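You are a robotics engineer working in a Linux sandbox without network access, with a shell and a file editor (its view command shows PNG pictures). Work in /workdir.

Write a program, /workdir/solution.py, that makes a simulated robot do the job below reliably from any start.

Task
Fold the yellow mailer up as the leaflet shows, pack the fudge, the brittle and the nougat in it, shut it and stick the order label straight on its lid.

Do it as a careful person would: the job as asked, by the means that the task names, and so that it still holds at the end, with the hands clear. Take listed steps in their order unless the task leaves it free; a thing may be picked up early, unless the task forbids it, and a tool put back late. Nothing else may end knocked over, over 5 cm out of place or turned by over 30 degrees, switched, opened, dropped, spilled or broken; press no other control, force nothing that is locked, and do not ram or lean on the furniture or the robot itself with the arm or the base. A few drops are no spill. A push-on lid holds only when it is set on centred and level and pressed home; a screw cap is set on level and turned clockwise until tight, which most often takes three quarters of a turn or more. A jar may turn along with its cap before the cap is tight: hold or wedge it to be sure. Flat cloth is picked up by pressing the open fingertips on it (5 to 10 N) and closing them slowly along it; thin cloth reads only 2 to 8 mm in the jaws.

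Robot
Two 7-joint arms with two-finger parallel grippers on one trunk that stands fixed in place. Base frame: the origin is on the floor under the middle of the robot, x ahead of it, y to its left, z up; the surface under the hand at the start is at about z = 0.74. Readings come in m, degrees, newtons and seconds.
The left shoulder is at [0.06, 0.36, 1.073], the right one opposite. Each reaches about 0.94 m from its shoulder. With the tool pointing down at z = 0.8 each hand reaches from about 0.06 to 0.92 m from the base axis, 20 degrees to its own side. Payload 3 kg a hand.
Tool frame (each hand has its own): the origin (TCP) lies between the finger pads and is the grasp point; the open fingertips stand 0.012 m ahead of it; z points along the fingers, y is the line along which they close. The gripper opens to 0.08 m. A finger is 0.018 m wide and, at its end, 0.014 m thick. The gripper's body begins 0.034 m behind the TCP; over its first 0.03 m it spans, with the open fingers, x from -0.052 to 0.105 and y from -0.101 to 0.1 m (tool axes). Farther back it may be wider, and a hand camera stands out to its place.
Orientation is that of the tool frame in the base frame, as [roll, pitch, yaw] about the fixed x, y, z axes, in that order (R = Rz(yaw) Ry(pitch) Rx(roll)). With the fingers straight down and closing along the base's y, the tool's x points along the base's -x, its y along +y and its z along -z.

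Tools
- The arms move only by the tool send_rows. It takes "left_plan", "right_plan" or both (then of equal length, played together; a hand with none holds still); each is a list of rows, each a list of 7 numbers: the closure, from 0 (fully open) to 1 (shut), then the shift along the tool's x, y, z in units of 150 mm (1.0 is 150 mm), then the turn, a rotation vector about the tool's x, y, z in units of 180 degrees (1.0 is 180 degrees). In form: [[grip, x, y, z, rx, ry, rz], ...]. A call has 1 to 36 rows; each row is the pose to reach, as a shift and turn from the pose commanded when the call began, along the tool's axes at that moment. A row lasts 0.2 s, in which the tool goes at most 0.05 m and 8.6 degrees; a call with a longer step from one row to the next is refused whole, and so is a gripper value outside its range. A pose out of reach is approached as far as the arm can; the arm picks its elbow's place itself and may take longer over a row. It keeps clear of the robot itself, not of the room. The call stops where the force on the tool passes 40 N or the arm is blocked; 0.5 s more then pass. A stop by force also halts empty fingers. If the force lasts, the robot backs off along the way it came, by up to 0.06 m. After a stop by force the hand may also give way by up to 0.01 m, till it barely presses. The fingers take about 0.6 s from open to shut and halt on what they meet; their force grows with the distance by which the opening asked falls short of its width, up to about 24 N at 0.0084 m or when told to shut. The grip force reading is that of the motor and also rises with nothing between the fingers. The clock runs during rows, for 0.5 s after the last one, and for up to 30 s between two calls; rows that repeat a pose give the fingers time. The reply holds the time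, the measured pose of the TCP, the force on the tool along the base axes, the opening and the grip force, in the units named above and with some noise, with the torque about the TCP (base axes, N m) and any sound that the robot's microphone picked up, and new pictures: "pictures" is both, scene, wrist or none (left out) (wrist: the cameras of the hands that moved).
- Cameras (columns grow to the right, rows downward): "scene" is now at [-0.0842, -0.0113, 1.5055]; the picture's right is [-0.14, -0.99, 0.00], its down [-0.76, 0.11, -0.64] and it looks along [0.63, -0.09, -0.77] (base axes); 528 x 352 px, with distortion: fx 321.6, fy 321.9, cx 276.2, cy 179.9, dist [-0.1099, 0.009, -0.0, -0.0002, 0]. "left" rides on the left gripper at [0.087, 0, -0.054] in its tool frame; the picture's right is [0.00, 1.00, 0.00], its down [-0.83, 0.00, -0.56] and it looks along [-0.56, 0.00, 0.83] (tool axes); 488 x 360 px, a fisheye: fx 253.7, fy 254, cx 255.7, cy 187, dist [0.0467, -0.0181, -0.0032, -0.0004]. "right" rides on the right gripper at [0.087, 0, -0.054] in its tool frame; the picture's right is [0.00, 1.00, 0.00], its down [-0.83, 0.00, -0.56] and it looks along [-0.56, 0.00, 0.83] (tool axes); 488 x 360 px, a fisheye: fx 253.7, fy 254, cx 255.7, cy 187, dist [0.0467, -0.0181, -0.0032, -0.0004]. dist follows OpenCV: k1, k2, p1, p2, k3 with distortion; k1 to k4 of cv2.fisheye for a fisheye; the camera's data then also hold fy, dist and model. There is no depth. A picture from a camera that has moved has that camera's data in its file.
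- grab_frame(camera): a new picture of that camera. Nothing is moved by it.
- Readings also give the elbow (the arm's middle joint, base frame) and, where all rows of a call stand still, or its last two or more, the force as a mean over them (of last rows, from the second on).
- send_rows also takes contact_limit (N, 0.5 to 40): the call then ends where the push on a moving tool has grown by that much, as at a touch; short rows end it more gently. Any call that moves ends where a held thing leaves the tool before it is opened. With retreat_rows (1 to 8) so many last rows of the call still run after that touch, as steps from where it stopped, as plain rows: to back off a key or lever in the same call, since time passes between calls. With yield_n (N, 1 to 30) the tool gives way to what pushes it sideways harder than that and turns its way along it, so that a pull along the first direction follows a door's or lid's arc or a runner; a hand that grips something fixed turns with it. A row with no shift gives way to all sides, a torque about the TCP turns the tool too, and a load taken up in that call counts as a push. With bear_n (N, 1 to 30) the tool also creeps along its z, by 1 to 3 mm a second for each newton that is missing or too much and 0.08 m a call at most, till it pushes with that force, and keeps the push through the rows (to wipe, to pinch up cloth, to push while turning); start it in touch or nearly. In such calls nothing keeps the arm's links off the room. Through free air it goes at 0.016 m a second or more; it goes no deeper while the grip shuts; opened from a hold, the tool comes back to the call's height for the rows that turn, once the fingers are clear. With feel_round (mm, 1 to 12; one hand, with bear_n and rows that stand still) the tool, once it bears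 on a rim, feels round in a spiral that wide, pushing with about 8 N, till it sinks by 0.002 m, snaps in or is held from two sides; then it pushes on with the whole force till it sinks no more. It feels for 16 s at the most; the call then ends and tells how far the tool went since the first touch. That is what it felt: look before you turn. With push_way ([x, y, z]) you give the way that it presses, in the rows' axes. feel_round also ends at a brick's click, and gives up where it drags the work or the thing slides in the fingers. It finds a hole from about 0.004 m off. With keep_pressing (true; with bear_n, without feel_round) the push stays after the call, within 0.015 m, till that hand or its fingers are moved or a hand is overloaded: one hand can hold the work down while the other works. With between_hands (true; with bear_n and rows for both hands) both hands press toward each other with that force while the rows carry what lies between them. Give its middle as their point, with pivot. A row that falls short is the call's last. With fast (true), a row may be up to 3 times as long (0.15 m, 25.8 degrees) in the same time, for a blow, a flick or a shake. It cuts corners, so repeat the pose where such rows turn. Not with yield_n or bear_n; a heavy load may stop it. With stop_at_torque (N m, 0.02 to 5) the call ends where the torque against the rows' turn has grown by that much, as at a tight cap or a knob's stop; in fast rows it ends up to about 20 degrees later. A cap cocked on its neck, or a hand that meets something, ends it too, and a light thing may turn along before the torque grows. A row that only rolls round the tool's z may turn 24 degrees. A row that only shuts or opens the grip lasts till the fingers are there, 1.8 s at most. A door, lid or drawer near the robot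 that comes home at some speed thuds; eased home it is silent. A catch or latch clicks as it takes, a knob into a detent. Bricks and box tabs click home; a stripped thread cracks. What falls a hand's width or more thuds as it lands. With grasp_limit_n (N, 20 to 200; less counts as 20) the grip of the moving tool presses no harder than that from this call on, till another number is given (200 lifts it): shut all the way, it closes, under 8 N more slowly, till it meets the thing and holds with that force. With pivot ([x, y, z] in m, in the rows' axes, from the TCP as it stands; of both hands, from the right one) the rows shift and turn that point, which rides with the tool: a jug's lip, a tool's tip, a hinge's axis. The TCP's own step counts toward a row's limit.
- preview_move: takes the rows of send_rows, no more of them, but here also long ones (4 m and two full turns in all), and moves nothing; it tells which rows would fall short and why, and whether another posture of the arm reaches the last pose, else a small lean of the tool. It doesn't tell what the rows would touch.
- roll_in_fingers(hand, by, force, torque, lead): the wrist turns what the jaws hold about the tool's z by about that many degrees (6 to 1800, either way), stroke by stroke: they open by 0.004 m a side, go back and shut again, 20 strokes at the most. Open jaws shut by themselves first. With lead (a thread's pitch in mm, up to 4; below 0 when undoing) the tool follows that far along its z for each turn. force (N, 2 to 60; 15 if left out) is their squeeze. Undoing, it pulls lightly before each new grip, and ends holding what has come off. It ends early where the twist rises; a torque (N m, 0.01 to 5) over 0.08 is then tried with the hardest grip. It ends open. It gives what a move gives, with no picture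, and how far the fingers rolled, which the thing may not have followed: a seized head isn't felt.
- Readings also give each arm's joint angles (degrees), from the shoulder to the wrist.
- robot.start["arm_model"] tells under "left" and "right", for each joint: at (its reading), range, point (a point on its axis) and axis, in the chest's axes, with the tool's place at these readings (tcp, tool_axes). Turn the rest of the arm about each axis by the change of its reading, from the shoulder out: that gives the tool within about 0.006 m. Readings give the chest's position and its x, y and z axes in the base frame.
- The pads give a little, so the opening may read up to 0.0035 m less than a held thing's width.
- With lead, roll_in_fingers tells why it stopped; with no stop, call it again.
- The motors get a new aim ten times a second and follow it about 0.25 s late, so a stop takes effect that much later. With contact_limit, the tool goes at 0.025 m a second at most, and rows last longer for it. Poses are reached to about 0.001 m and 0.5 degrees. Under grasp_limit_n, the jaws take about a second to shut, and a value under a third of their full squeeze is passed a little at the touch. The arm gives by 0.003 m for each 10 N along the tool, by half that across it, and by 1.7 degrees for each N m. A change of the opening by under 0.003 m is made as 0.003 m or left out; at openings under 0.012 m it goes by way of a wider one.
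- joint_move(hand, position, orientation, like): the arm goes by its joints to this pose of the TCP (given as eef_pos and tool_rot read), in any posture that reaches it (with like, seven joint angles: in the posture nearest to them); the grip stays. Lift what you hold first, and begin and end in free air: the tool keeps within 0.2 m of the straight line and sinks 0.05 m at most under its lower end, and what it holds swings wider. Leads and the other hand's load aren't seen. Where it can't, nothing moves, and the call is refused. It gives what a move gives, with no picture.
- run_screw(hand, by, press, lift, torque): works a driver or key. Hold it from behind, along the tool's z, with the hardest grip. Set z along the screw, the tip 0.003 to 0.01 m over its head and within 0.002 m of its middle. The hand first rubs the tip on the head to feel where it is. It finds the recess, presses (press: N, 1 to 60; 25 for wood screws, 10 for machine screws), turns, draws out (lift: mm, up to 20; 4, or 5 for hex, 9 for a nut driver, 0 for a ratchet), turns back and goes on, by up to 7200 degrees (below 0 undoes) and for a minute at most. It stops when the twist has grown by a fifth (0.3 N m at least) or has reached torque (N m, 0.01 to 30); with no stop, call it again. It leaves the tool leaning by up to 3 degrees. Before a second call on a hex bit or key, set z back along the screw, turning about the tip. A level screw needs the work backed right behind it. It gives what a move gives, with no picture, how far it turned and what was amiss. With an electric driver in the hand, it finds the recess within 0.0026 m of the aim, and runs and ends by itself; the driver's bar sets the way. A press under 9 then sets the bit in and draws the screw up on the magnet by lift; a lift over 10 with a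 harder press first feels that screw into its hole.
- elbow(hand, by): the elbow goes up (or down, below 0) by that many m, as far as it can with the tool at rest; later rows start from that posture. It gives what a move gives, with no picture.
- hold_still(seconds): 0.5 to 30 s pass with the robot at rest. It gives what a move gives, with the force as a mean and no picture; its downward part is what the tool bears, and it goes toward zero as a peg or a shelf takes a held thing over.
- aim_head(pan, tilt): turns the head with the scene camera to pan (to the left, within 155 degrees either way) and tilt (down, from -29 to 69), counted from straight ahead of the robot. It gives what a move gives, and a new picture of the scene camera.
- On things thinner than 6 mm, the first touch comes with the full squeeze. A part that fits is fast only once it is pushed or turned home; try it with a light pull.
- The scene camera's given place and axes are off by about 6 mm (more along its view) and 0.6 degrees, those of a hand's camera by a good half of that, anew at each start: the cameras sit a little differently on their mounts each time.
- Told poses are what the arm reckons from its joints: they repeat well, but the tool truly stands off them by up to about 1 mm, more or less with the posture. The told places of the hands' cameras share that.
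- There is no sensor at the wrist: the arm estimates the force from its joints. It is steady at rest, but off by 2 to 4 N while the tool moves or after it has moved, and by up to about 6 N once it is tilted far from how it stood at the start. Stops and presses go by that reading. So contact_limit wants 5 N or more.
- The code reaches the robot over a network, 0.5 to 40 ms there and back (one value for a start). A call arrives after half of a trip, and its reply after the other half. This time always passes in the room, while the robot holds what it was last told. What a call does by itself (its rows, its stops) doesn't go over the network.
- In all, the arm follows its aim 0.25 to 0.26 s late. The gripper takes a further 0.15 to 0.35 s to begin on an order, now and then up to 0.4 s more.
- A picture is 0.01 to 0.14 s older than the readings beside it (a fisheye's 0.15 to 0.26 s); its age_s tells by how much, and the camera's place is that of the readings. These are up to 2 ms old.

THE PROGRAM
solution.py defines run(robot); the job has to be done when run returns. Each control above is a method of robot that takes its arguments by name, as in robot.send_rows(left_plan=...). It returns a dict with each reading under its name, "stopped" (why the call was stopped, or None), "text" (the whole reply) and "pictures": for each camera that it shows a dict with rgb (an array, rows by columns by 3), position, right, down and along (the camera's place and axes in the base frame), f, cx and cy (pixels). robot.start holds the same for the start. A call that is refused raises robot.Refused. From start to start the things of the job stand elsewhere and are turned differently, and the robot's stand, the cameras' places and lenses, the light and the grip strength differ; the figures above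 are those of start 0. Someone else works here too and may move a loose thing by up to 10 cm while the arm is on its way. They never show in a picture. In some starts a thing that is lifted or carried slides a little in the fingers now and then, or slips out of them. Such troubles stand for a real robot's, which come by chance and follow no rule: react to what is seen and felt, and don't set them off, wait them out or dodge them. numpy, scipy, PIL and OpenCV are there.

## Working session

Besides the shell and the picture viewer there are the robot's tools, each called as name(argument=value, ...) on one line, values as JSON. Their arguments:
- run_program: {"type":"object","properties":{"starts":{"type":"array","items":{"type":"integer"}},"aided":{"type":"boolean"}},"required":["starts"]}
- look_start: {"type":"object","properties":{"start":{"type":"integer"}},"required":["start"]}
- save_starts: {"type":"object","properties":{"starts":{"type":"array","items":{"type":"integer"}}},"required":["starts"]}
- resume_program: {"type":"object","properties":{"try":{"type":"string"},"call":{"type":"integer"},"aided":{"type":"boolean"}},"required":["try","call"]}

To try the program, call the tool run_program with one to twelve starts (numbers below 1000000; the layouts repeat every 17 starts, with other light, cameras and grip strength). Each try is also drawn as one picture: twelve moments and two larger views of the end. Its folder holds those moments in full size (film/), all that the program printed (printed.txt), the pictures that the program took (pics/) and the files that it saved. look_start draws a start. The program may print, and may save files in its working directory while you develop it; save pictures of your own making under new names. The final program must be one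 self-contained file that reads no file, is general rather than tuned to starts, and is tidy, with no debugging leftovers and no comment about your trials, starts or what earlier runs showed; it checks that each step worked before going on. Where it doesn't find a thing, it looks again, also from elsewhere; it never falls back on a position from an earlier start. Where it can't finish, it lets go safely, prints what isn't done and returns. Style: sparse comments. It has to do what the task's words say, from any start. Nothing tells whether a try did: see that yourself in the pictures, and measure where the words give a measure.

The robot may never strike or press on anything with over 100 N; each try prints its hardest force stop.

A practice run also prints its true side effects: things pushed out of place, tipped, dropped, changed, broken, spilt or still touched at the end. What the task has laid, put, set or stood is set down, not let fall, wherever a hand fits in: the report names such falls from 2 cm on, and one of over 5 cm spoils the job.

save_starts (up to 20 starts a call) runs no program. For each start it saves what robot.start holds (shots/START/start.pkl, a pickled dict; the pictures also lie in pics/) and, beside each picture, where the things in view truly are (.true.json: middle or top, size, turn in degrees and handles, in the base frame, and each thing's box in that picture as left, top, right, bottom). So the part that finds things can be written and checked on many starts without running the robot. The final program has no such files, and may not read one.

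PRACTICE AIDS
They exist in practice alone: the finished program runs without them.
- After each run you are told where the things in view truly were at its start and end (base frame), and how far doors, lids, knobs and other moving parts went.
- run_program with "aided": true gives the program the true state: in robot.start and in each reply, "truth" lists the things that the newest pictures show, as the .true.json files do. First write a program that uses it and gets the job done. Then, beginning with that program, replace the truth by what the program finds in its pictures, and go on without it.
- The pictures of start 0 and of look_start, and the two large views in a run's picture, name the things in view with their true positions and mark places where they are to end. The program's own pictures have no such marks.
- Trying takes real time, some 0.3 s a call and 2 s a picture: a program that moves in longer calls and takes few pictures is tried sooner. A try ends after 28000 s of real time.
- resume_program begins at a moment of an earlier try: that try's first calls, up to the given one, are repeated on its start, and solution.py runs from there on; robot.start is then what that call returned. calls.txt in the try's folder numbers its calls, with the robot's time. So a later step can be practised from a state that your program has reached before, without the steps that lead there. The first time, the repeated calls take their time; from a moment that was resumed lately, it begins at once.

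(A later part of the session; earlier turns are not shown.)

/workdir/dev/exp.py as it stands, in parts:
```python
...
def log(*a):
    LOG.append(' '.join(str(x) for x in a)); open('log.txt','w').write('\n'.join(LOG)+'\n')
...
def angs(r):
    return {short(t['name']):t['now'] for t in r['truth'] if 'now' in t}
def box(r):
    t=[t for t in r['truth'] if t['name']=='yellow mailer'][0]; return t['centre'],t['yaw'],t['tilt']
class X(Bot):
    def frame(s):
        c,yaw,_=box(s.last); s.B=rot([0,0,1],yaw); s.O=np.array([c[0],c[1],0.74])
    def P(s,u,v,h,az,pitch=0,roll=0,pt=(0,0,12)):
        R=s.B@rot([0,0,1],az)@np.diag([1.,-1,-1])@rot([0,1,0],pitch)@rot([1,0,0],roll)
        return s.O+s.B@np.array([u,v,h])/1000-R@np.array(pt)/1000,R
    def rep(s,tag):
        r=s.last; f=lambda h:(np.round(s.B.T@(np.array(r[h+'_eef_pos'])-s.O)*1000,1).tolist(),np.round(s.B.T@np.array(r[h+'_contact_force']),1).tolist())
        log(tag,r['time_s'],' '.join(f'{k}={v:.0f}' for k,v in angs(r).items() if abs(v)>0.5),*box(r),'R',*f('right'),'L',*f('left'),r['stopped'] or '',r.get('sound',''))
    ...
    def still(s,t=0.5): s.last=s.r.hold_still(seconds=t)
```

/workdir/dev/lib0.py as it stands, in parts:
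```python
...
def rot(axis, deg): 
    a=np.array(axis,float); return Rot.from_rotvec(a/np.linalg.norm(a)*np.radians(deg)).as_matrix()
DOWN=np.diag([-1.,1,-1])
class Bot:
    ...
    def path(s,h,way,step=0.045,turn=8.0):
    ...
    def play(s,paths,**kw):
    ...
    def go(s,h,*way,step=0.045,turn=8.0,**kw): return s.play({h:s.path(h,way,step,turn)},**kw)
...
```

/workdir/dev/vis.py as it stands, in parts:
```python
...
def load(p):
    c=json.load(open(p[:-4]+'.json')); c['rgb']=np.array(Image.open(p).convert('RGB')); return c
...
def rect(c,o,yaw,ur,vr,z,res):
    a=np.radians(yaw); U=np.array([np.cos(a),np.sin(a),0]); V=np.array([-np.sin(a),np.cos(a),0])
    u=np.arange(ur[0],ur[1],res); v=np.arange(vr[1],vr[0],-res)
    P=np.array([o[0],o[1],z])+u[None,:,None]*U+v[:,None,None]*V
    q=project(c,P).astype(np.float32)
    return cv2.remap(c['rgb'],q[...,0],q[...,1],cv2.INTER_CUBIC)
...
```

```bash
cd /workdir; for d in $(ls -d runs/* | tail -2); do cat $d/log.txt | cut -c1-250; done
```

```text
1798471912.6471295
hold 8.6  [0.449, 0.044, 0.741] -98.0 0 R [30.9, -169.5, 162.2] [2.3, 0.2, 0.1] L [0.5, 39.7, 16.6] [-5.2, -9.8, 24.1]  
pre 10.4  [0.449, 0.044, 0.741] -98.0 0 R [30.0, -127.5, 12.7] [1.3, 0.5, 0.0] L [-0.3, 38.6, 16.6] [-2.8, -9.3, 25.2]  
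touch 12.1  [0.452, 0.043, 0.741] -97.0 0 R [31.0, -122.6, 12.9] [2.1, -6.1, 0.7] L [0.2, 41.6, 16.8] [-3.3, -3.6, 24.8]  
up1 13.0  [0.452, 0.043, 0.741] -97.0 0 R [30.9, -122.5, 13.1] [2.4, -8.2, -1.1] L [0.2, 41.7, 16.8] [-2.9, -3.3, 24.4]  
up2 13.9 fw=2 [0.453, 0.043, 0.741] -97.0 0 R [30.9, -122.6, 14.6] [1.9, -8.0, -1.2] L [0.2, 41.8, 16.8] [-2.8, -3.0, 24.3]  
up4 14.9  [0.454, 0.043, 0.741] -97.0 0 R [31.5, -121.8, 16.4] [0.3, 1.3, 0.5] L [0.4, 42.1, 17.2] [-0.6, -2.0, 2.6] stopped in row 2 (left hand): the force on the tool passed its limit at 40 N (the readings are from after the stop); the commanded po
off 15.7  [0.454, 0.043, 0.741] -97.0 0 R [29.7, -144.1, 38.1] [0.2, 0.9, -0.5] L [0.2, 42.4, 17.0] [-0.0, -0.7, 1.3]  
pre 17.0  [0.454, 0.043, 0.741] -97.0 0 R [29.2, -126.7, 12.7] [0.8, -1.6, 0.3] L [0.5, 37.3, 17.0] [-0.4, -1.5, 1.3]  
touch 19.0  [0.46, 0.042, 0.741] -96.0 0 R [29.5, -120.5, 12.6] [1.7, -1.6, 0.6] L [0.5, 37.4, 17.0] [-0.6, -1.5, 1.7]  
up1 19.8  [0.46, 0.042, 0.741] -96.0 0 R [29.5, -120.5, 12.5] [1.2, -1.8, 0.5] L [0.5, 37.4, 17.0] [-0.3, -1.0, 0.6]  
up2 20.5  [0.46, 0.042, 0.741] -96.0 0 R [29.6, -120.5, 12.4] [1.3, -1.8, 0.5] L [0.5, 37.4, 17.0] [-0.4, -1.1, 0.7]  
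up4 21.2  [0.46, 0.042, 0.741] -96.0 0 R [29.6, -120.5, 12.4] [1.3, -1.7, 0.5] L [0.5, 37.4, 17.0] [-0.3, -1.0, 0.6]  
off 22.0  [0.46, 0.042, 0.741] -96.0 0 R [30.4, -143.9, 37.5] [1.8, 1.5, -1.5] L [0.4, 37.3, 17.0] [-0.2, 0.1, 1.2]  
1798472001.7803085
1798471912.1745691
hold 8.5  [0.535, 0.004, 0.742] -74.0 0 R [30.0, -121.6, 164.8] [0.4, -0.4, 0.4] L [0.5, 94.5, 17.0] [-6.2, -9.0, 24.8]  
pre 10.2  [0.535, 0.004, 0.742] -74.0 0 R [29.7, -79.6, 15.7] [-1.1, -1.2, 2.1] L [-0.8, 93.8, 17.0] [-6.0, -8.8, 25.2]  
touch 11.8  [0.536, 0.004, 0.742] -74.0 0 R [30.4, -77.8, 15.5] [-0.4, -5.6, 2.2] L [-0.3, 94.6, 17.2] [-5.5, -7.9, 25.8]  
up1 12.7  [0.536, 0.004, 0.742] -74.0 0 R [30.5, -77.0, 15.7] [0.9, -6.6, 0.8] L [0.0, 95.2, 17.1] [-4.5, -6.5, 25.0]  
up2 13.7  [0.537, 0.004, 0.742] -74.0 1 R [30.6, -76.6, 17.1] [0.7, -7.5, 0.1] L [0.1, 95.5, 17.1] [-3.9, -5.4, 24.6]  
up4 14.6 bw=2 [0.537, 0.004, 0.743] -74.0 2 R [30.8, -76.1, 21.5] [0.9, -7.7, -0.3] L [0.1, 96.1, 17.0] [-3.6, -4.8, 24.1]  
off 15.6  [0.537, 0.004, 0.742] -74.0 0 R [29.3, -93.2, 41.2] [0.3, 1.1, -0.6] L [0.1, 96.1, 17.0] [-2.5, -5.7, 24.5]  
pre 17.0  [0.537, 0.004, 0.742] -74.0 0 R [28.5, -78.3, 15.9] [0.0, -6.0, 2.2] L [-0.3, 94.3, 17.0] [-3.7, -5.6, 24.6]  
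touch 18.5  [0.539, 0.004, 0.742] -74.0 0 R [29.3, -75.8, 15.3] [1.5, -14.6, 5.1] L [-0.3, 96.2, 17.0] [-2.3, 0.6, 24.0]  
up1 19.5  [0.54, 0.004, 0.742] -74.0 0 R [29.7, -75.2, 15.2] [1.5, -14.7, 3.7] L [-0.3, 96.7, 17.0] [-1.9, 1.2, 24.0]  
up2 20.4  [0.54, 0.004, 0.742] -74.0 0 R [29.6, -74.6, 16.6] [1.0, -12.4, 0.4] L [-0.3, 97.4, 17.2] [-1.7, 2.5, 23.9]  
up4 21.4 bw=2 [0.541, 0.004, 0.743] -74.0 1 R [29.9, -74.1, 19.8] [2.0, -14.5, 0.4] L [-0.2, 97.6, 17.2] [-1.5, 3.0, 23.3]  
off 22.2  [0.541, 0.004, 0.742] -74.0 0 R [29.7, -90.7, 43.1] [0.3, 0.3, 0.6] L [-0.2, 97.6, 17.2] [-2.5, 0.4, 26.7]  
1798471997.640702
```

```bash
cd /workdir; cat > dev/e6.py <<'E'
def run(robot):
    import time
    b=X(robot); b.frame(); P=b.P; rep=b.rep; log(time.time())
    yaw=box(b.last)[1]
    # out: direction (deg, box frame) from hinge to edge; hinge distance; length; lateral place
    if yaw==-74: out,H,L,lat,az,key=-90,59,58.5,45,0,'fw'
    elif yaw==-98: out,H,L,lat,az,key=90,232.5,49,0,0,'tf'
    else: out,H,L,lat,az,key=0,164,55.5,0,-90,'riw'
    o=np.array([np.cos(np.radians(out)),np.sin(np.radians(out))]); t=np.array([-o[1],o[0]])
    s=np.sign((b.B.T@P(0,0,0,az)[1])[:2,1]@o)   # tool y sign that points outward
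    def Q(d,h,up,pt):
        xy=o*(H+d)+t*lat
        R0=P(0,0,0,az,0,1)[1]; sg=np.sign((R0@[0,s,0])[2])
        return P(xy[0],xy[1],h,az,0,sg*up,pt=(pt[0],s*pt[1],pt[2]))
    W=L+10; g=1-W/80; Bi=(0,W/2,12); Ai=(0,-W/2,12); Ao=(0,-W/2-14,12)
    b.play({'right':b.path('right',[(*Q(L+4,100,-3.5,Bi),g)]),'left':b.path('left',[([0.5,0.4,1.05],DOWN)])})
    b.go('right',Q(L+4,20,-3.5,Bi),Q(L+4,5,-3.5,Bi),pictures='wrist')
    b.go('right',Q(L+4,0.8,-3.5,Bi),Q(L+2,0.8,-3.5,Bi),Q(L-0.5,0.8,-3.5,Bi)); rep('edge')
    b.go('right',Q(L-0.5,-1,-1.5,Bi),Q(L-0.5,-3.5,0,Bi)); rep('press')
    b.go('right',(None,None,g+3.8/80)); rep('squeeze'); log(b.last['right_finger_gap'],b.last['right_grip_force'])
    for ups in ((1,2),(3,4),(6,8),(11,14),(17,20),(24,28)):
        b.go('right',*[Q(-24.5,-3.0,up,Ao) for up in ups]); rep('up%d'%ups[-1]); log(b.last['right_finger_gap'],b.last['right_grip_force'],b.last['right_ft_torque'])
        if ups[-1]==14 and max(angs(b.last).values())<3: break
    b.go('right',(None,None,0.0)); rep('open')
    b.go('right',Q(-24.5,60,20,Ao)); rep('off')
    b.still(2); rep('wait')
    log(time.time())
E
cat dev/lib0.py dev/exp.py dev/e6.py > solution.py
```

```text
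(no output)
```

run_program(starts=[1,14,6], aided=true)

```text
start 1: the program ran to its end; ended at 17 s after 12 calls; force stops 0; side effects: none; picture: runs/008_start1/film.png
truly, at the start (base frame, m): yellow mailer middle [0.448, 0.045, 0.741], turned -98.0 degrees; fudge middle [0.524, 0.357, 0.748], turned -118.0 degrees; yellow mailer inside top [0.452, 0.044, 0.743], turned -98.0 degrees; brittle middle [0.658, 0.246, 0.748], turned -119.0 degrees; nougat middle [0.367, 0.327, 0.748], turned 128.0 degrees; order label middle [0.411, -0.335, 0.815], turned -90.0 degrees; yellow mailer left inner wall middle [0.474, 0.236, 0.741], turned to 0.0 degrees (shut 90.0, open 0.0); yellow mailer left wall top middle [0.47, 0.204, 0.741], turned to 0.0 degrees (shut 90.0, open 0.0); yellow mailer left outer wall middle [0.466, 0.172, 0.741], turned to -0.0 degrees (shut 90.0, open 0.0); yellow mailer left back ear middle [0.551, 0.153, 0.741], turned to 0.0 degrees (shut 90.0, open 0.0); yellow mailer right lid wing middle [0.609, -0.087, 0.741], turned to 0.0 degrees (shut 90.0, open 0.0); yellow mailer right back ear middle [0.519, -0.087, 0.741], turned to 0.0 degrees (shut 90.0, open 0.0); yellow mailer left front ear middle [0.378, 0.176, 0.741], turned to -0.0 degrees (shut 90.0, open 0.0); yellow mailer lid middle [0.622, 0.021, 0.741], turned to -0.0 degrees (shut 90.0, open 0.0); yellow mailer left lid wing middle [0.638, 0.129, 0.741], turned to 0.0 degrees (shut 90.0, open 0.0); yellow mailer tuck flap middle [0.705, 0.01, 0.741], turned to -0.0 degrees (shut 90.0, open 0.0)
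truly, at the end (base frame, m): yellow mailer middle [0.437, 0.047, 0.742], turned -98.0 degrees; fudge middle [0.524, 0.357, 0.748], turned -118.0 degrees; yellow mailer inside top [0.441, 0.046, 0.743], turned -98.0 degrees; brittle middle [0.658, 0.246, 0.748], turned -119.0 degrees; nougat middle [0.367, 0.327, 0.748], turned 128.0 degrees; order label middle [0.411, -0.335, 0.815], turned -90.0 degrees; yellow mailer tuck flap middle [0.694, 0.012, 0.742], turned to 0.0 degrees (shut 90.0, open 0.0); yellow mailer lid middle [0.611, 0.023, 0.742], turned to -0.0 degrees (shut 90.0, open 0.0); yellow mailer right lid wing middle [0.597, -0.085, 0.742], turned to 0.0 degrees (shut 90.0, open 0.0); yellow mailer left lid wing middle [0.627, 0.13, 0.742], turned to 0.0 degrees (shut 90.0, open 0.0); yellow mailer back wall middle [0.525, 0.035, 0.742], turned to -0.0 degrees (shut 90.0, open 0.0); yellow mailer right back ear middle [0.507, -0.085, 0.742], turned to 0.0 degrees (shut 90.0, open 0.0); yellow mailer left back ear middle [0.54, 0.155, 0.742], turned to 0.0 degrees (shut 90.0, open 0.0); yellow mailer right outer wall middle [0.42, -0.08, 0.742], turned to 0.0 degrees (shut 90.0, open 0.0); yellow mailer left outer wall middle [0.455, 0.173, 0.742], turned to 0.0 degrees (shut 90.0, open 0.0); yellow mailer right wall top middle [0.415, -0.113, 0.742], turned to 0.0 degrees (shut 90.0, open 0.0)
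truly, parts that move: yellow mailer left inner wall turns from 90 (shut) to 0 (open) degrees: 0 at the start, 0 to 0 on the way, 0 at the end; yellow mailer left wall top turns from 90 (shut) to 0 (open) degrees: 0 at the start, 0 to 0 on the way, 0 at the end; yellow mailer left outer wall turns from 90 (shut) to 0 (open) degrees: -0 at the start, -0 to -0 on the way, 0 at the end; yellow mailer left back ear turns from 90 (shut) to 0 (open) degrees: 0 at the start, 0 to 0 on the way, 0 at the end; yellow mailer right lid wing turns from 90 (shut) to 0 (open) degrees: 0 at the start, 0 to 0 on the way, 0 at the end; yellow mailer right back ear turns from 90 (shut) to 0 (open) degrees: 0 at the start, 0 to 0 on the way, 0 at the end; yellow mailer left front ear turns from 90 (shut) to 0 (open) degrees: -0 at the start, -0 to -0 on the way, -0 at the end; yellow mailer lid turns from 90 (shut) to 0 (open) degrees: -0 at the start, -0 to -0 on the way, -0 at the end

start 14: the program ran to its end; ended at 17 s after 12 calls; force stops 1, the hardest at 40 N; side effects: none; picture: runs/008_start14/film.png
truly, at the start (base frame, m): yellow mailer middle [0.534, 0.005, 0.741], turned -74.0 degrees; fudge middle [0.683, 0.345, 0.748], turned 5.0 degrees; yellow mailer inside top [0.538, 0.006, 0.743], turned -74.0 degrees; brittle middle [0.585, 0.244, 0.748], turned -4.0 degrees; nougat middle [0.494, 0.308, 0.748], turned -106.0 degrees; order label middle [0.578, -0.385, 0.815], turned -61.0 degrees; yellow mailer right front ear middle [0.483, -0.136, 0.741], turned to -0.0 degrees (shut 90.0, open 0.0); yellow mailer right outer wall middle [0.569, -0.118, 0.741], turned to -0.0 degrees (shut 90.0, open 0.0); yellow mailer right wall top middle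 [0.578, -0.15, 0.741], turned to 0.0 degrees (shut 90.0, open 0.0); yellow mailer right inner wall middle [0.587, -0.181, 0.741], turned to 0.0 degrees (shut 90.0, open 0.0); yellow mailer left inner wall middle [0.481, 0.191, 0.741], turned to 0.0 degrees (shut 90.0, open 0.0); yellow mailer left back ear middle [0.585, 0.145, 0.741], turned to 0.0 degrees (shut 90.0, open 0.0); yellow mailer left wall top middle [0.49, 0.159, 0.741], turned to 0.0 degrees (shut 90.0, open 0.0); yellow mailer front wall middle [0.449, -0.019, 0.741], turned to 0.0 degrees (shut 90.0, open 0.0); yellow mailer right back ear middle [0.651, -0.088, 0.741], turned to 0.0 degrees (shut 90.0, open 0.0); yellow mailer left lid wing middle [0.674, 0.158, 0.741], turned to 0.0 degrees (shut 90.0, open 0.0)
truly, at the end (base frame, m): yellow mailer middle [0.54, 0.007, 0.742], turned -74.0 degrees; fudge middle [0.683, 0.345, 0.748], turned 5.0 degrees; yellow mailer inside top [0.544, 0.008, 0.743], turned -74.0 degrees; brittle middle [0.585, 0.244, 0.748], turned -4.0 degrees; nougat middle [0.494, 0.308, 0.748], turned -106.0 degrees; order label middle [0.578, -0.385, 0.815], turned -61.0 degrees; yellow mailer front wall middle [0.456, -0.018, 0.742], turned to 0.7 degrees (shut 90.0, open 0.0); yellow mailer right front ear middle [0.491, -0.134, 0.742], turned to 0.0 degrees (shut 90.0, open 0.0); yellow mailer right outer wall middle [0.576, -0.116, 0.742], turned to 0.0 degrees (shut 90.0, open 0.0); yellow mailer right wall top middle [0.585, -0.147, 0.742], turned to 0.0 degrees (shut 90.0, open 0.0); yellow mailer left front ear middle [0.423, 0.099, 0.742], turned to 0.0 degrees (shut 90.0, open 0.0); yellow mailer right inner wall middle [0.595, -0.178, 0.742], turned to 0.0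 degrees (shut 90.0, open 0.0); yellow mailer back wall middle [0.625, 0.032, 0.742], turned to 0.0 degrees (shut 90.0, open 0.0); yellow mailer right back ear middle [0.658, -0.085, 0.742], turned to 0.0 degrees (shut 90.0, open 0.0); yellow mailer left outer wall middle [0.504, 0.13, 0.742], turned to 0.0 degrees (shut 90.0, open 0.0); yellow mailer left wall top middle [0.495, 0.162, 0.742], turned to 0.0 degrees (shut 90.0, open 0.0)
truly, parts that move: yellow mailer right front ear turns from 90 (shut) to 0 (open) degrees: -0 at the start, -0 to -0 on the way, 0 at the end; yellow mailer right outer wall turns from 90 (shut) to 0 (open) degrees: -0 at the start, -0 to -0 on the way, 0 at the end; yellow mailer right wall top turns from 90 (shut) to 0 (open) degrees: 0 at the start, 0 to 0 on the way, 0 at the end; yellow mailer right inner wall turns from 90 (shut) to 0 (open) degrees: 0 at the start, 0 to 0 on the way, 0 at the end; yellow mailer left inner wall turns from 90 (shut) to 0 (open) degrees: 0 at the start, 0 to 0 on the way, 0 at the end; yellow mailer left back ear turns from 90 (shut) to 0 (open) degrees: 0 at the start, 0 to 0 on the way, 0 at the end; yellow mailer left wall top turns from 90 (shut) to 0 (open) degrees: 0 at the start, 0 to 0 on the way, 0 at the end; yellow mailer front wall turns from 90 (shut) to 0 (open) degrees: 0 at the start, 0 to 2.8 on the way, 0.7 at the end
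STOP stopped in row 2 (right hand): the force on the tool passed its limit at 40 N (the readings are from after the stop); the commanded pose is now the measured one

start 6: the program ran to its end; ended at 17 s after 14 calls; force stops 0; side effects: none; picture: runs/008_start6/film.png
truly, at the start (base frame, m): yellow mailer middle [0.479, -0.021, 0.741], turned -76.0 degrees; fudge middle [0.636, 0.371, 0.748], turned 168.0 degrees; yellow mailer inside top [0.483, -0.02, 0.743], turned -76.0 degrees; brittle middle [0.42, 0.389, 0.748], turned 137.0 degrees; nougat middle [0.687, 0.223, 0.748], turned -11.0 degrees; order label middle [0.699, -0.276, 0.815], turned -83.0 degrees; yellow mailer right outer wall middle [0.51, -0.145, 0.741], turned to -0.0 degrees (shut 90.0, open 0.0); yellow mailer right wall top middle [0.518, -0.177, 0.741], turned to 0.0 degrees (shut 90.0, open 0.0); yellow mailer right back ear middle [0.593, -0.117, 0.741], turned to 0.0 degrees (shut 90.0, open 0.0); yellow mailer right inner wall middle [0.526, -0.209, 0.741], turned to 0.0 degrees (shut 90.0, open 0.0); yellow mailer right front ear middle [0.424, -0.16, 0.741], turned to -0.0 degrees (shut 90.0, open 0.0); yellow mailer back wall middle [0.565, 0.0, 0.741], turned to -0.0 degrees (shut 90.0, open 0.0); yellow mailer front wall middle [0.394, -0.043, 0.741], turned to 0.0 degrees (shut 90.0, open 0.0); yellow mailer right lid wing middle [0.677, -0.084, 0.741], turned to 0.0 degrees (shut 90.0, open 0.0); yellow mailer lid middle [0.649, 0.022, 0.741], turned to -0.0 degrees (shut 90.0, open 0.0); yellow mailer left outer wall middle [0.448, 0.103, 0.741], turned to -0.0 degrees (shut 90.0, open 0.0)
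truly, at the end (base frame, m): yellow mailer middle [0.478, -0.01, 0.742], turned -76.0 degrees; fudge middle [0.636, 0.371, 0.748], turned 168.0 degrees; yellow mailer inside top [0.482, -0.009, 0.743], turned -76.0 degrees; brittle middle [0.42, 0.389, 0.748], turned 137.0 degrees; nougat middle [0.687, 0.223, 0.748], turned -11.0 degrees; order label middle [0.699, -0.276, 0.815], turned -83.0 degrees; yellow mailer right inner wall middle [0.524, -0.197, 0.742], turned to 0.0 degrees (shut 90.0, open 0.0); yellow mailer right wall top middle [0.516, -0.166, 0.742], turned to 0.2 degrees (shut 90.0, open 0.0); yellow mailer right outer wall middle [0.508, -0.134, 0.742], turned to -0.0 degrees (shut 90.0, open 0.0); yellow mailer right front ear middle [0.422, -0.148, 0.742], turned to 0.0 degrees (shut 90.0, open 0.0); yellow mailer right back ear middle [0.591, -0.107, 0.742], turned to 0.0 degrees (shut 90.0, open 0.0); yellow mailer right lid wing middle [0.675, -0.073, 0.742], turned to 0.0 degrees (shut 90.0, open 0.0); yellow mailer front wall middle [0.392, -0.031, 0.742], turned to 0.0 degrees (shut 90.0, open 0.0); yellow mailer back wall middle [0.564, 0.011, 0.742], turned to -0.0 degrees (shut 90.0, open 0.0); label feeder middle [0.742, -0.271, 0.777], turned -83.0 degrees; yellow mailer lid middle [0.648, 0.032, 0.742], turned to 0.0 degrees (shut 90.0, open 0.0)
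truly, parts that move: yellow mailer right outer wall turns from 90 (shut) to 0 (open) degrees: -0 at the start, -0 to -0 on the way, -0 at the end; yellow mailer right wall top turns from 90 (shut) to 0 (open) degrees: 0 at the start, 0 to 8.9 on the way, 0.2 at the end; yellow mailer right back ear turns from 90 (shut) to 0 (open) degrees: 0 at the start, 0 to 0 on the way, 0 at the end; yellow mailer right inner wall turns from 90 (shut) to 0 (open) degrees: 0 at the start, -0.2 to 8.9 on the way, 0 at the end; yellow mailer right front ear turns from 90 (shut) to 0 (open) degrees: -0 at the start, -0 to -0 on the way, 0 at the end; yellow mailer back wall turns from 90 (shut) to 0 (open) degrees: -0 at the start, -0 to -0 on the way, -0 at the end; yellow mailer front wall turns from 90 (shut) to 0 (open) degrees: 0 at the start, 0 to 0 on the way, 0 at the end; yellow mailer right lid wing turns from 90 (shut) to 0 (open) degrees: 0 at the start, 0 to 0 on the way, 0 at the end
```

```bash
cd /workdir; for d in $(ls -d runs/* | tail -3); do cat $d/log.txt | sed 's/ L .*//' | cut -c1-250; done
```

```text
1798472158.1124313
edge 5.2  [0.446, 0.045, 0.742] -98.0 0 R [0.2, 253.2, 17.0] [2.4, 2.5, 1.8]
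press 6.1  [0.446, 0.045, 0.742] -98.0 0 R [0.0, 253.4, 15.2] [3.5, 0.8, 9.8]
squeeze 7.4  [0.446, 0.045, 0.742] -98.0 0 R [0.0, 252.9, 15.2] [3.0, 0.7, 9.3]
0.056 2.7
up2 8.3  [0.446, 0.045, 0.742] -98.0 0 R [0.0, 252.1, 15.9] [3.1, 2.5, 9.0]
0.0548 0.6 [0.25, 0.51, 0.25]
up4 9.3  [0.446, 0.045, 0.742] -98.0 0 R [0.1, 251.5, 17.2] [3.4, 2.0, 8.2]
0.0548 0.1 [0.19, 0.43, 0.15]
up8 10.2  [0.446, 0.045, 0.742] -98.0 0 R [0.1, 250.2, 19.8] [1.7, 0.8, 7.8]
0.0544 0.2 [0.04, 0.21, 0.09]
up14 11.2  [0.446, 0.045, 0.742] -98.0 0 R [0.1, 248.0, 23.8] [1.1, -0.6, 6.1]
0.0544 0.0 [-0.02, 0.31, -0.04]
open 13.1  [0.438, 0.047, 0.742] -98.0 0 R [-0.2, 248.9, 27.0] [2.5, 1.2, 3.1]
off 14.1  [0.437, 0.047, 0.742] -98.0 0 R [0.6, 244.9, 85.8] [2.9, -0.9, -1.3]
wait 16.6  [0.437, 0.047, 0.742] -98.0 0 R [0.2, 244.8, 86.2] [2.5, -1.0, -0.5]
1798472221.441745
1798472156.7249658
edge 5.7  [0.535, 0.005, 0.742] -74.0 0 R [44.8, -83.8, 15.2] [-0.8, -2.5, 3.3]
press 6.7  [0.536, 0.005, 0.741] -74.0 0 R [44.7, -82.3, 14.4] [1.4, -4.3, 14.8]
squeeze 8.0  [0.536, 0.005, 0.741] -74.0 0 R [44.7, -82.2, 14.4] [0.9, -3.2, 14.3]
0.0676 7.3
up2 8.9 fw=3 [0.536, 0.005, 0.741] -74.0 0 R [44.7, -81.5, 15.9] [0.4, -2.7, 12.2]
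0.0676 7.4 [0.21, -0.7, 0.09]
up4 10.0 fw=1 [0.537, 0.006, 0.741] -74.0 0 R [45.0, -80.9, 17.3] [-0.5, -0.6, 0.3]
0.0654 0.1 [0.11, -0.03, 0.0]
up8 11.0 fw=1 [0.537, 0.006, 0.741] -74.0 0 R [44.7, -78.5, 20.2] [1.3, -0.3, 9.8]
0.0642 0.0 [0.23, -0.5, 0.0]
up14 11.9 fw=1 [0.537, 0.006, 0.741] -74.0 0 R [44.5, -76.4, 24.4] [2.0, -0.2, 9.1]
0.0642 0.0 [0.14, -0.38, 0.16]
open 14.0 fw=1 [0.541, 0.007, 0.741] -74.0 0 R [44.0, -76.4, 26.6] [-0.4, -0.6, 2.5]
off 14.9 fw=1 [0.54, 0.007, 0.742] -74.0 0 R [44.7, -75.8, 86.7] [-0.6, 0.5, -1.0]
wait 17.5 fw=1 [0.54, 0.007, 0.742] -74.0 0 R [44.8, -75.5, 86.9] [-0.8, 0.3, -0.7]
1798472223.7280347
1798472157.2936907
edge 3.8  [0.479, -0.019, 0.742] -76.0 0 R [187.1, -0.1, 14.7] [0.2, -0.6, 0.3]
press 4.7  [0.479, -0.019, 0.742] -76.0 0 R [186.9, 0.6, 14.4] [1.5, -4.7, 13.8]
squeeze 5.6  [0.479, -0.019, 0.742] -76.0 0 R [187.4, 0.9, 14.2] [2.7, -4.5, 15.0]
0.0639 8.7
up2 6.5 riw=2 rwt=2 [0.479, -0.019, 0.742] -76.0 0 R [186.7, 0.6, 15.7] [1.7, -1.7, 11.0]
0.0638 8.0 [0.42, 0.04, 0.03]
up4 7.4 riw=3 rwt=2 [0.479, -0.019, 0.741] -76.0 0 R [186.2, 0.6, 17.0] [2.5, -2.1, 10.7]
0.0637 8.0 [0.41, 0.18, -0.09]
up8 8.3 riw=5 rwt=5 [0.479, -0.019, 0.741] -76.0 0 R [184.9, 0.9, 19.8] [2.0, -1.5, 9.6]
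0.0635 7.5 [0.53, 0.03, -0.03]
up14 9.2 riw=9 rwt=9 [0.479, -0.018, 0.741] -76.0 0 R [182.4, 0.9, 24.4] [0.9, -3.2, 8.1]
0.063 4.7 [0.53, -0.23, -0.12]
up20 10.3  [0.479, -0.018, 0.742] -76.0 0 R [179.4, 0.9, 28.4] [2.6, -0.4, 9.4]
0.0612 0.0 [0.32, -0.16, 0.04]
up28 11.4  [0.479, -0.018, 0.742] -76.0 0 R [174.6, 1.2, 33.2] [2.5, -1.7, 10.6]
0.061 0.1 [0.28, -0.02, 0.05]
open 13.3  [0.478, -0.01, 0.742] -76.0 0 R [175.2, 2.1, 37.1] [3.6, -1.4, 7.9]
off 14.2  [0.478, -0.01, 0.742] -76.0 0 R [179.7, -0.4, 86.7] [-0.1, -0.5, -0.2]
wait 16.7  [0.478, -0.01, 0.742] -76.0 0 R [179.9, -0.2, 86.7] [-0.3, -0.5, -0.1]
1798472229.3216197
```

```bash
cd /workdir/dev; python3 - <<'E'
from vis import *
W=Image.new('RGB',(5*400,4*250))
for i in range(17):
    c=load(f'../shots/{i}/pics/000_scene.png')
    ur,vr=(-0.8,0.8),(0.15,1.15)
    im=rect(c,(0,0),-90,ur,vr,0.74,0.004).copy()
    for x in (0.3,0.5,0.7,0.9): cv2.line(im,(0,int((1.15-x)/0.004)),(400,int((1.15-x)/0.004)),(255,255,255),1)
    for y in (-0.4,0,0.4): cv2.line(im,(int((y+0.8)/0.004),0),(int((y+0.8)/0.004),250),(255,255,255),1)
    cv2.putText(im,str(i),(5,20),0,0.7,(255,0,0),2)
    W.paste(Image.fromarray(im),((i%5)*400,(i//5)*250))
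W.save('../v/a.png')
E
```

```text
(no output)
```

View /workdir/v/a.png

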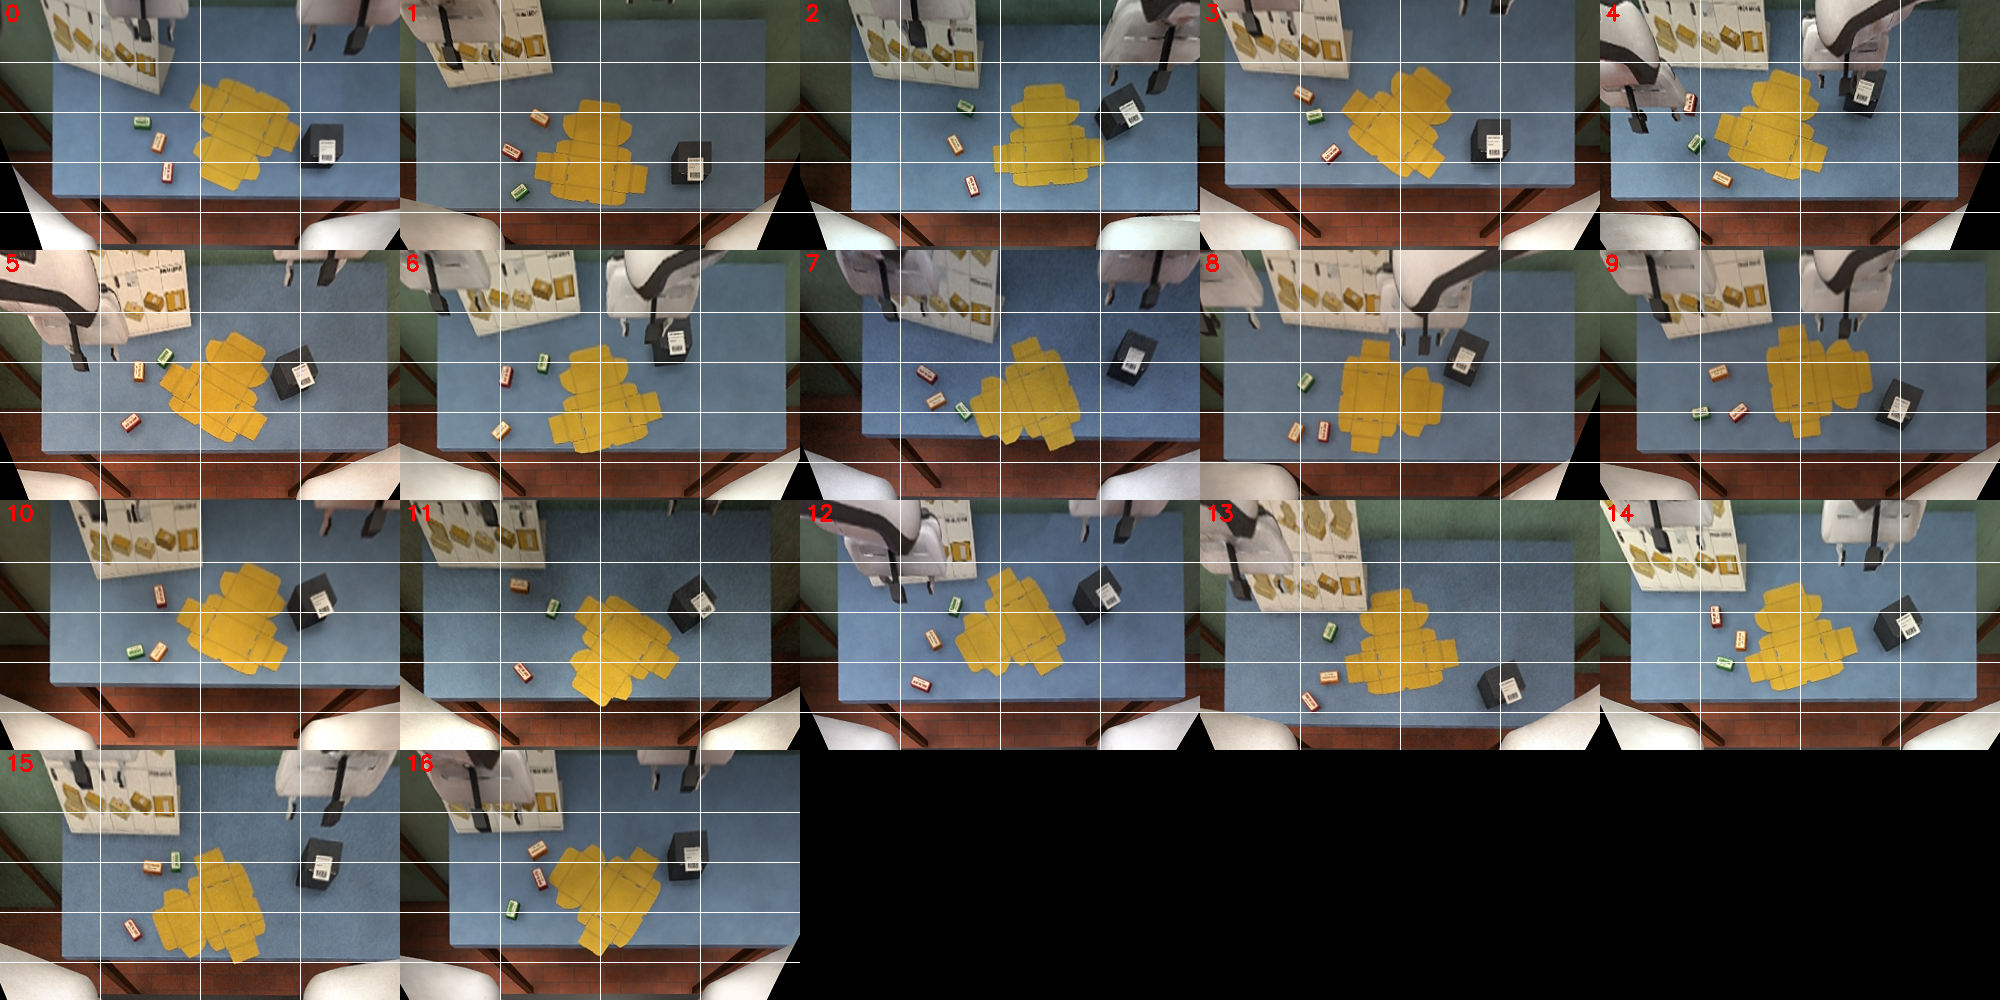

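```bash
cd /workdir; cat > dev/e7.py <<'E'
def edge(b,robot):
    P=b.P; rep=b.rep
    b.play({'left':b.path('left',[P(-55,2,100,180)]),'right':b.path('right',[([0.4,-0.3,1.0],rot([0,0,1],90)@DOWN,1.0)])})
    b.go('left',P(-55,2,10,180),P(-55,2,3,180),P(-55,2,0.5,180)); rep('press')
    b.B=rot([0,0,1],-90); b.O=np.array([0.48,-0.01,0.74])
    b.go('left',P(-55,2,0.5,180),step=0.02,turn=5); rep('dragged')
    b.go('left',P(-55,2,20,180)); b.frame()
    def lean(az,a,d):
        R=P(0,0,0,az,1,0)[1]; return a*np.sign(-(b.B.T@R)[:2,2]@np.array(d))
    pl=lean(180,12,(-1,0)); pr=lean(0,12,(1,0))
    b.go('left',P(-55,2,8,180,pl,0,(9,0,12)),P(-55,2,3,180,pl,0,(9,0,12)),P(-55,2,-2,180,pl,0,(9,0,12))); rep('hold')
    s=np.sign((b.B.T@P(0,0,0,0)[1])[1,1])
    sg=np.sign((b.B.T@P(0,0,0,0,0,1)[1])[1,2])
    def Q(v,h,a=30): return P(55,v,h,0,pr,sg*a,pt=(0,s*14,12))
    def arc(a,r=42): return Q(-59-r*np.cos(np.radians(a))-1.5*np.sin(np.radians(a)),1.5+r*np.sin(np.radians(a))-1.5*np.cos(np.radians(a)),30)
    b.go('right',Q(-135,60),Q(-135,-8),Q(-114,-8),pictures='wrist'); rep('under')
    b.go('right',Q(-113,-3),Q(-112,2)); rep('a')
    b.go('right',Q(-111,6),Q(-109,11)); rep('b')
    b.go('right',Q(-107,15),Q(-104,20)); rep('c')
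    b.go('right',Q(-113,-3),step=0.01); rep('off')
    b.go('right',Q(-109,11),Q(-104,20),arc(45),arc(60),step=0.01); rep('60')
    b.go('right',Q(-111,6),step=0.02); rep('off')
    for a in (90,115,140):
        b.go('right',Q(-104,20),*[arc(x) for x in range(45,a,15)],arc(a),step=0.02); rep('push%d'%a)
        b.go('right',*[arc(x) for x in range(a-20,30,-20)],Q(-111,6),step=0.03); rep('off')
    b.still(3); rep('wait')
def run(robot):
    import time
    b=X(robot); b.frame(); P=b.P; rep=b.rep; log(time.time())
    yaw=box(b.last)[1]
    if yaw==-128: return edge(b,robot)
    if yaw==-74: out,H,L,lat,az,key=-90,59,58.5,45,0,'fw'
    else: out,H,L,lat,az,key=0,157,62.5,0,-90,'riw'
    o=np.array([np.cos(np.radians(out)),np.sin(np.radians(out))]); t=np.array([-o[1],o[0]])
    s=np.sign((b.B.T@P(0,0,0,az)[1])[:2,1]@o)   # tool y sign that points outward
    def Q(d,h,up,pt):
        xy=o*(H+d)+t*lat
        R0=P(0,0,0,az,0,1)[1]; sg=np.sign((R0@[0,s,0])[2])
        return P(xy[0],xy[1],h,az,0,sg*up,pt=(pt[0],s*pt[1],pt[2]))
    W=L+8; g=1-W/80; Bi=(0,W/2,12); Ai=(0,-W/2,12); Ao=(0,-W/2-14,12)
    b.play({'right':b.path('right',[(*Q(L+5,100,-4,Bi),g)]),'left':b.path('left',[([0.5,0.4,1.05],DOWN)])})
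    b.go('right',Q(L+5,20,-4,Bi),Q(L+5,5,-4,Bi),pictures='wrist')
    b.go('right',Q(L+5,1.0,-4,Bi),Q(L+2,1.0,-4,Bi),Q(L-0.5,1.0,-4,Bi)); rep('edge')
    b.go('right',Q(L-0.5,-2,-2,Bi),Q(L-0.5,-6,-1.5,Bi)); rep('press')
    b.go('right',(None,None,g+7/80)); rep('squeeze'); log(b.last['right_finger_gap'],b.last['right_grip_force'],b.last['right_ft_torque'])
    for k,ups in enumerate(((0,2),(3,4),(6,8),(11,14),(17,20),(24,28))):
        b.go('right',*[(*Q(-22.5,-4.0,up,Ao),g+(7+3.1*(k>2)+3.1*(k>4))/80) for up in ups]); rep('up%d'%ups[-1]); log(b.last['right_finger_gap'],b.last['right_grip_force'],b.last['right_ft_torque'])
        if ups[-1]>=8 and max(angs(b.last).values())<2: break
    b.go('right',(None,None,0.0)); rep('open')
    b.go('right',Q(-24.5,60,20,Ao)); rep('off')
    b.still(2); rep('wait')
    log(time.time())
E
cat dev/lib0.py dev/exp.py dev/e7.py > solution.py
```

```text
(no output)
```

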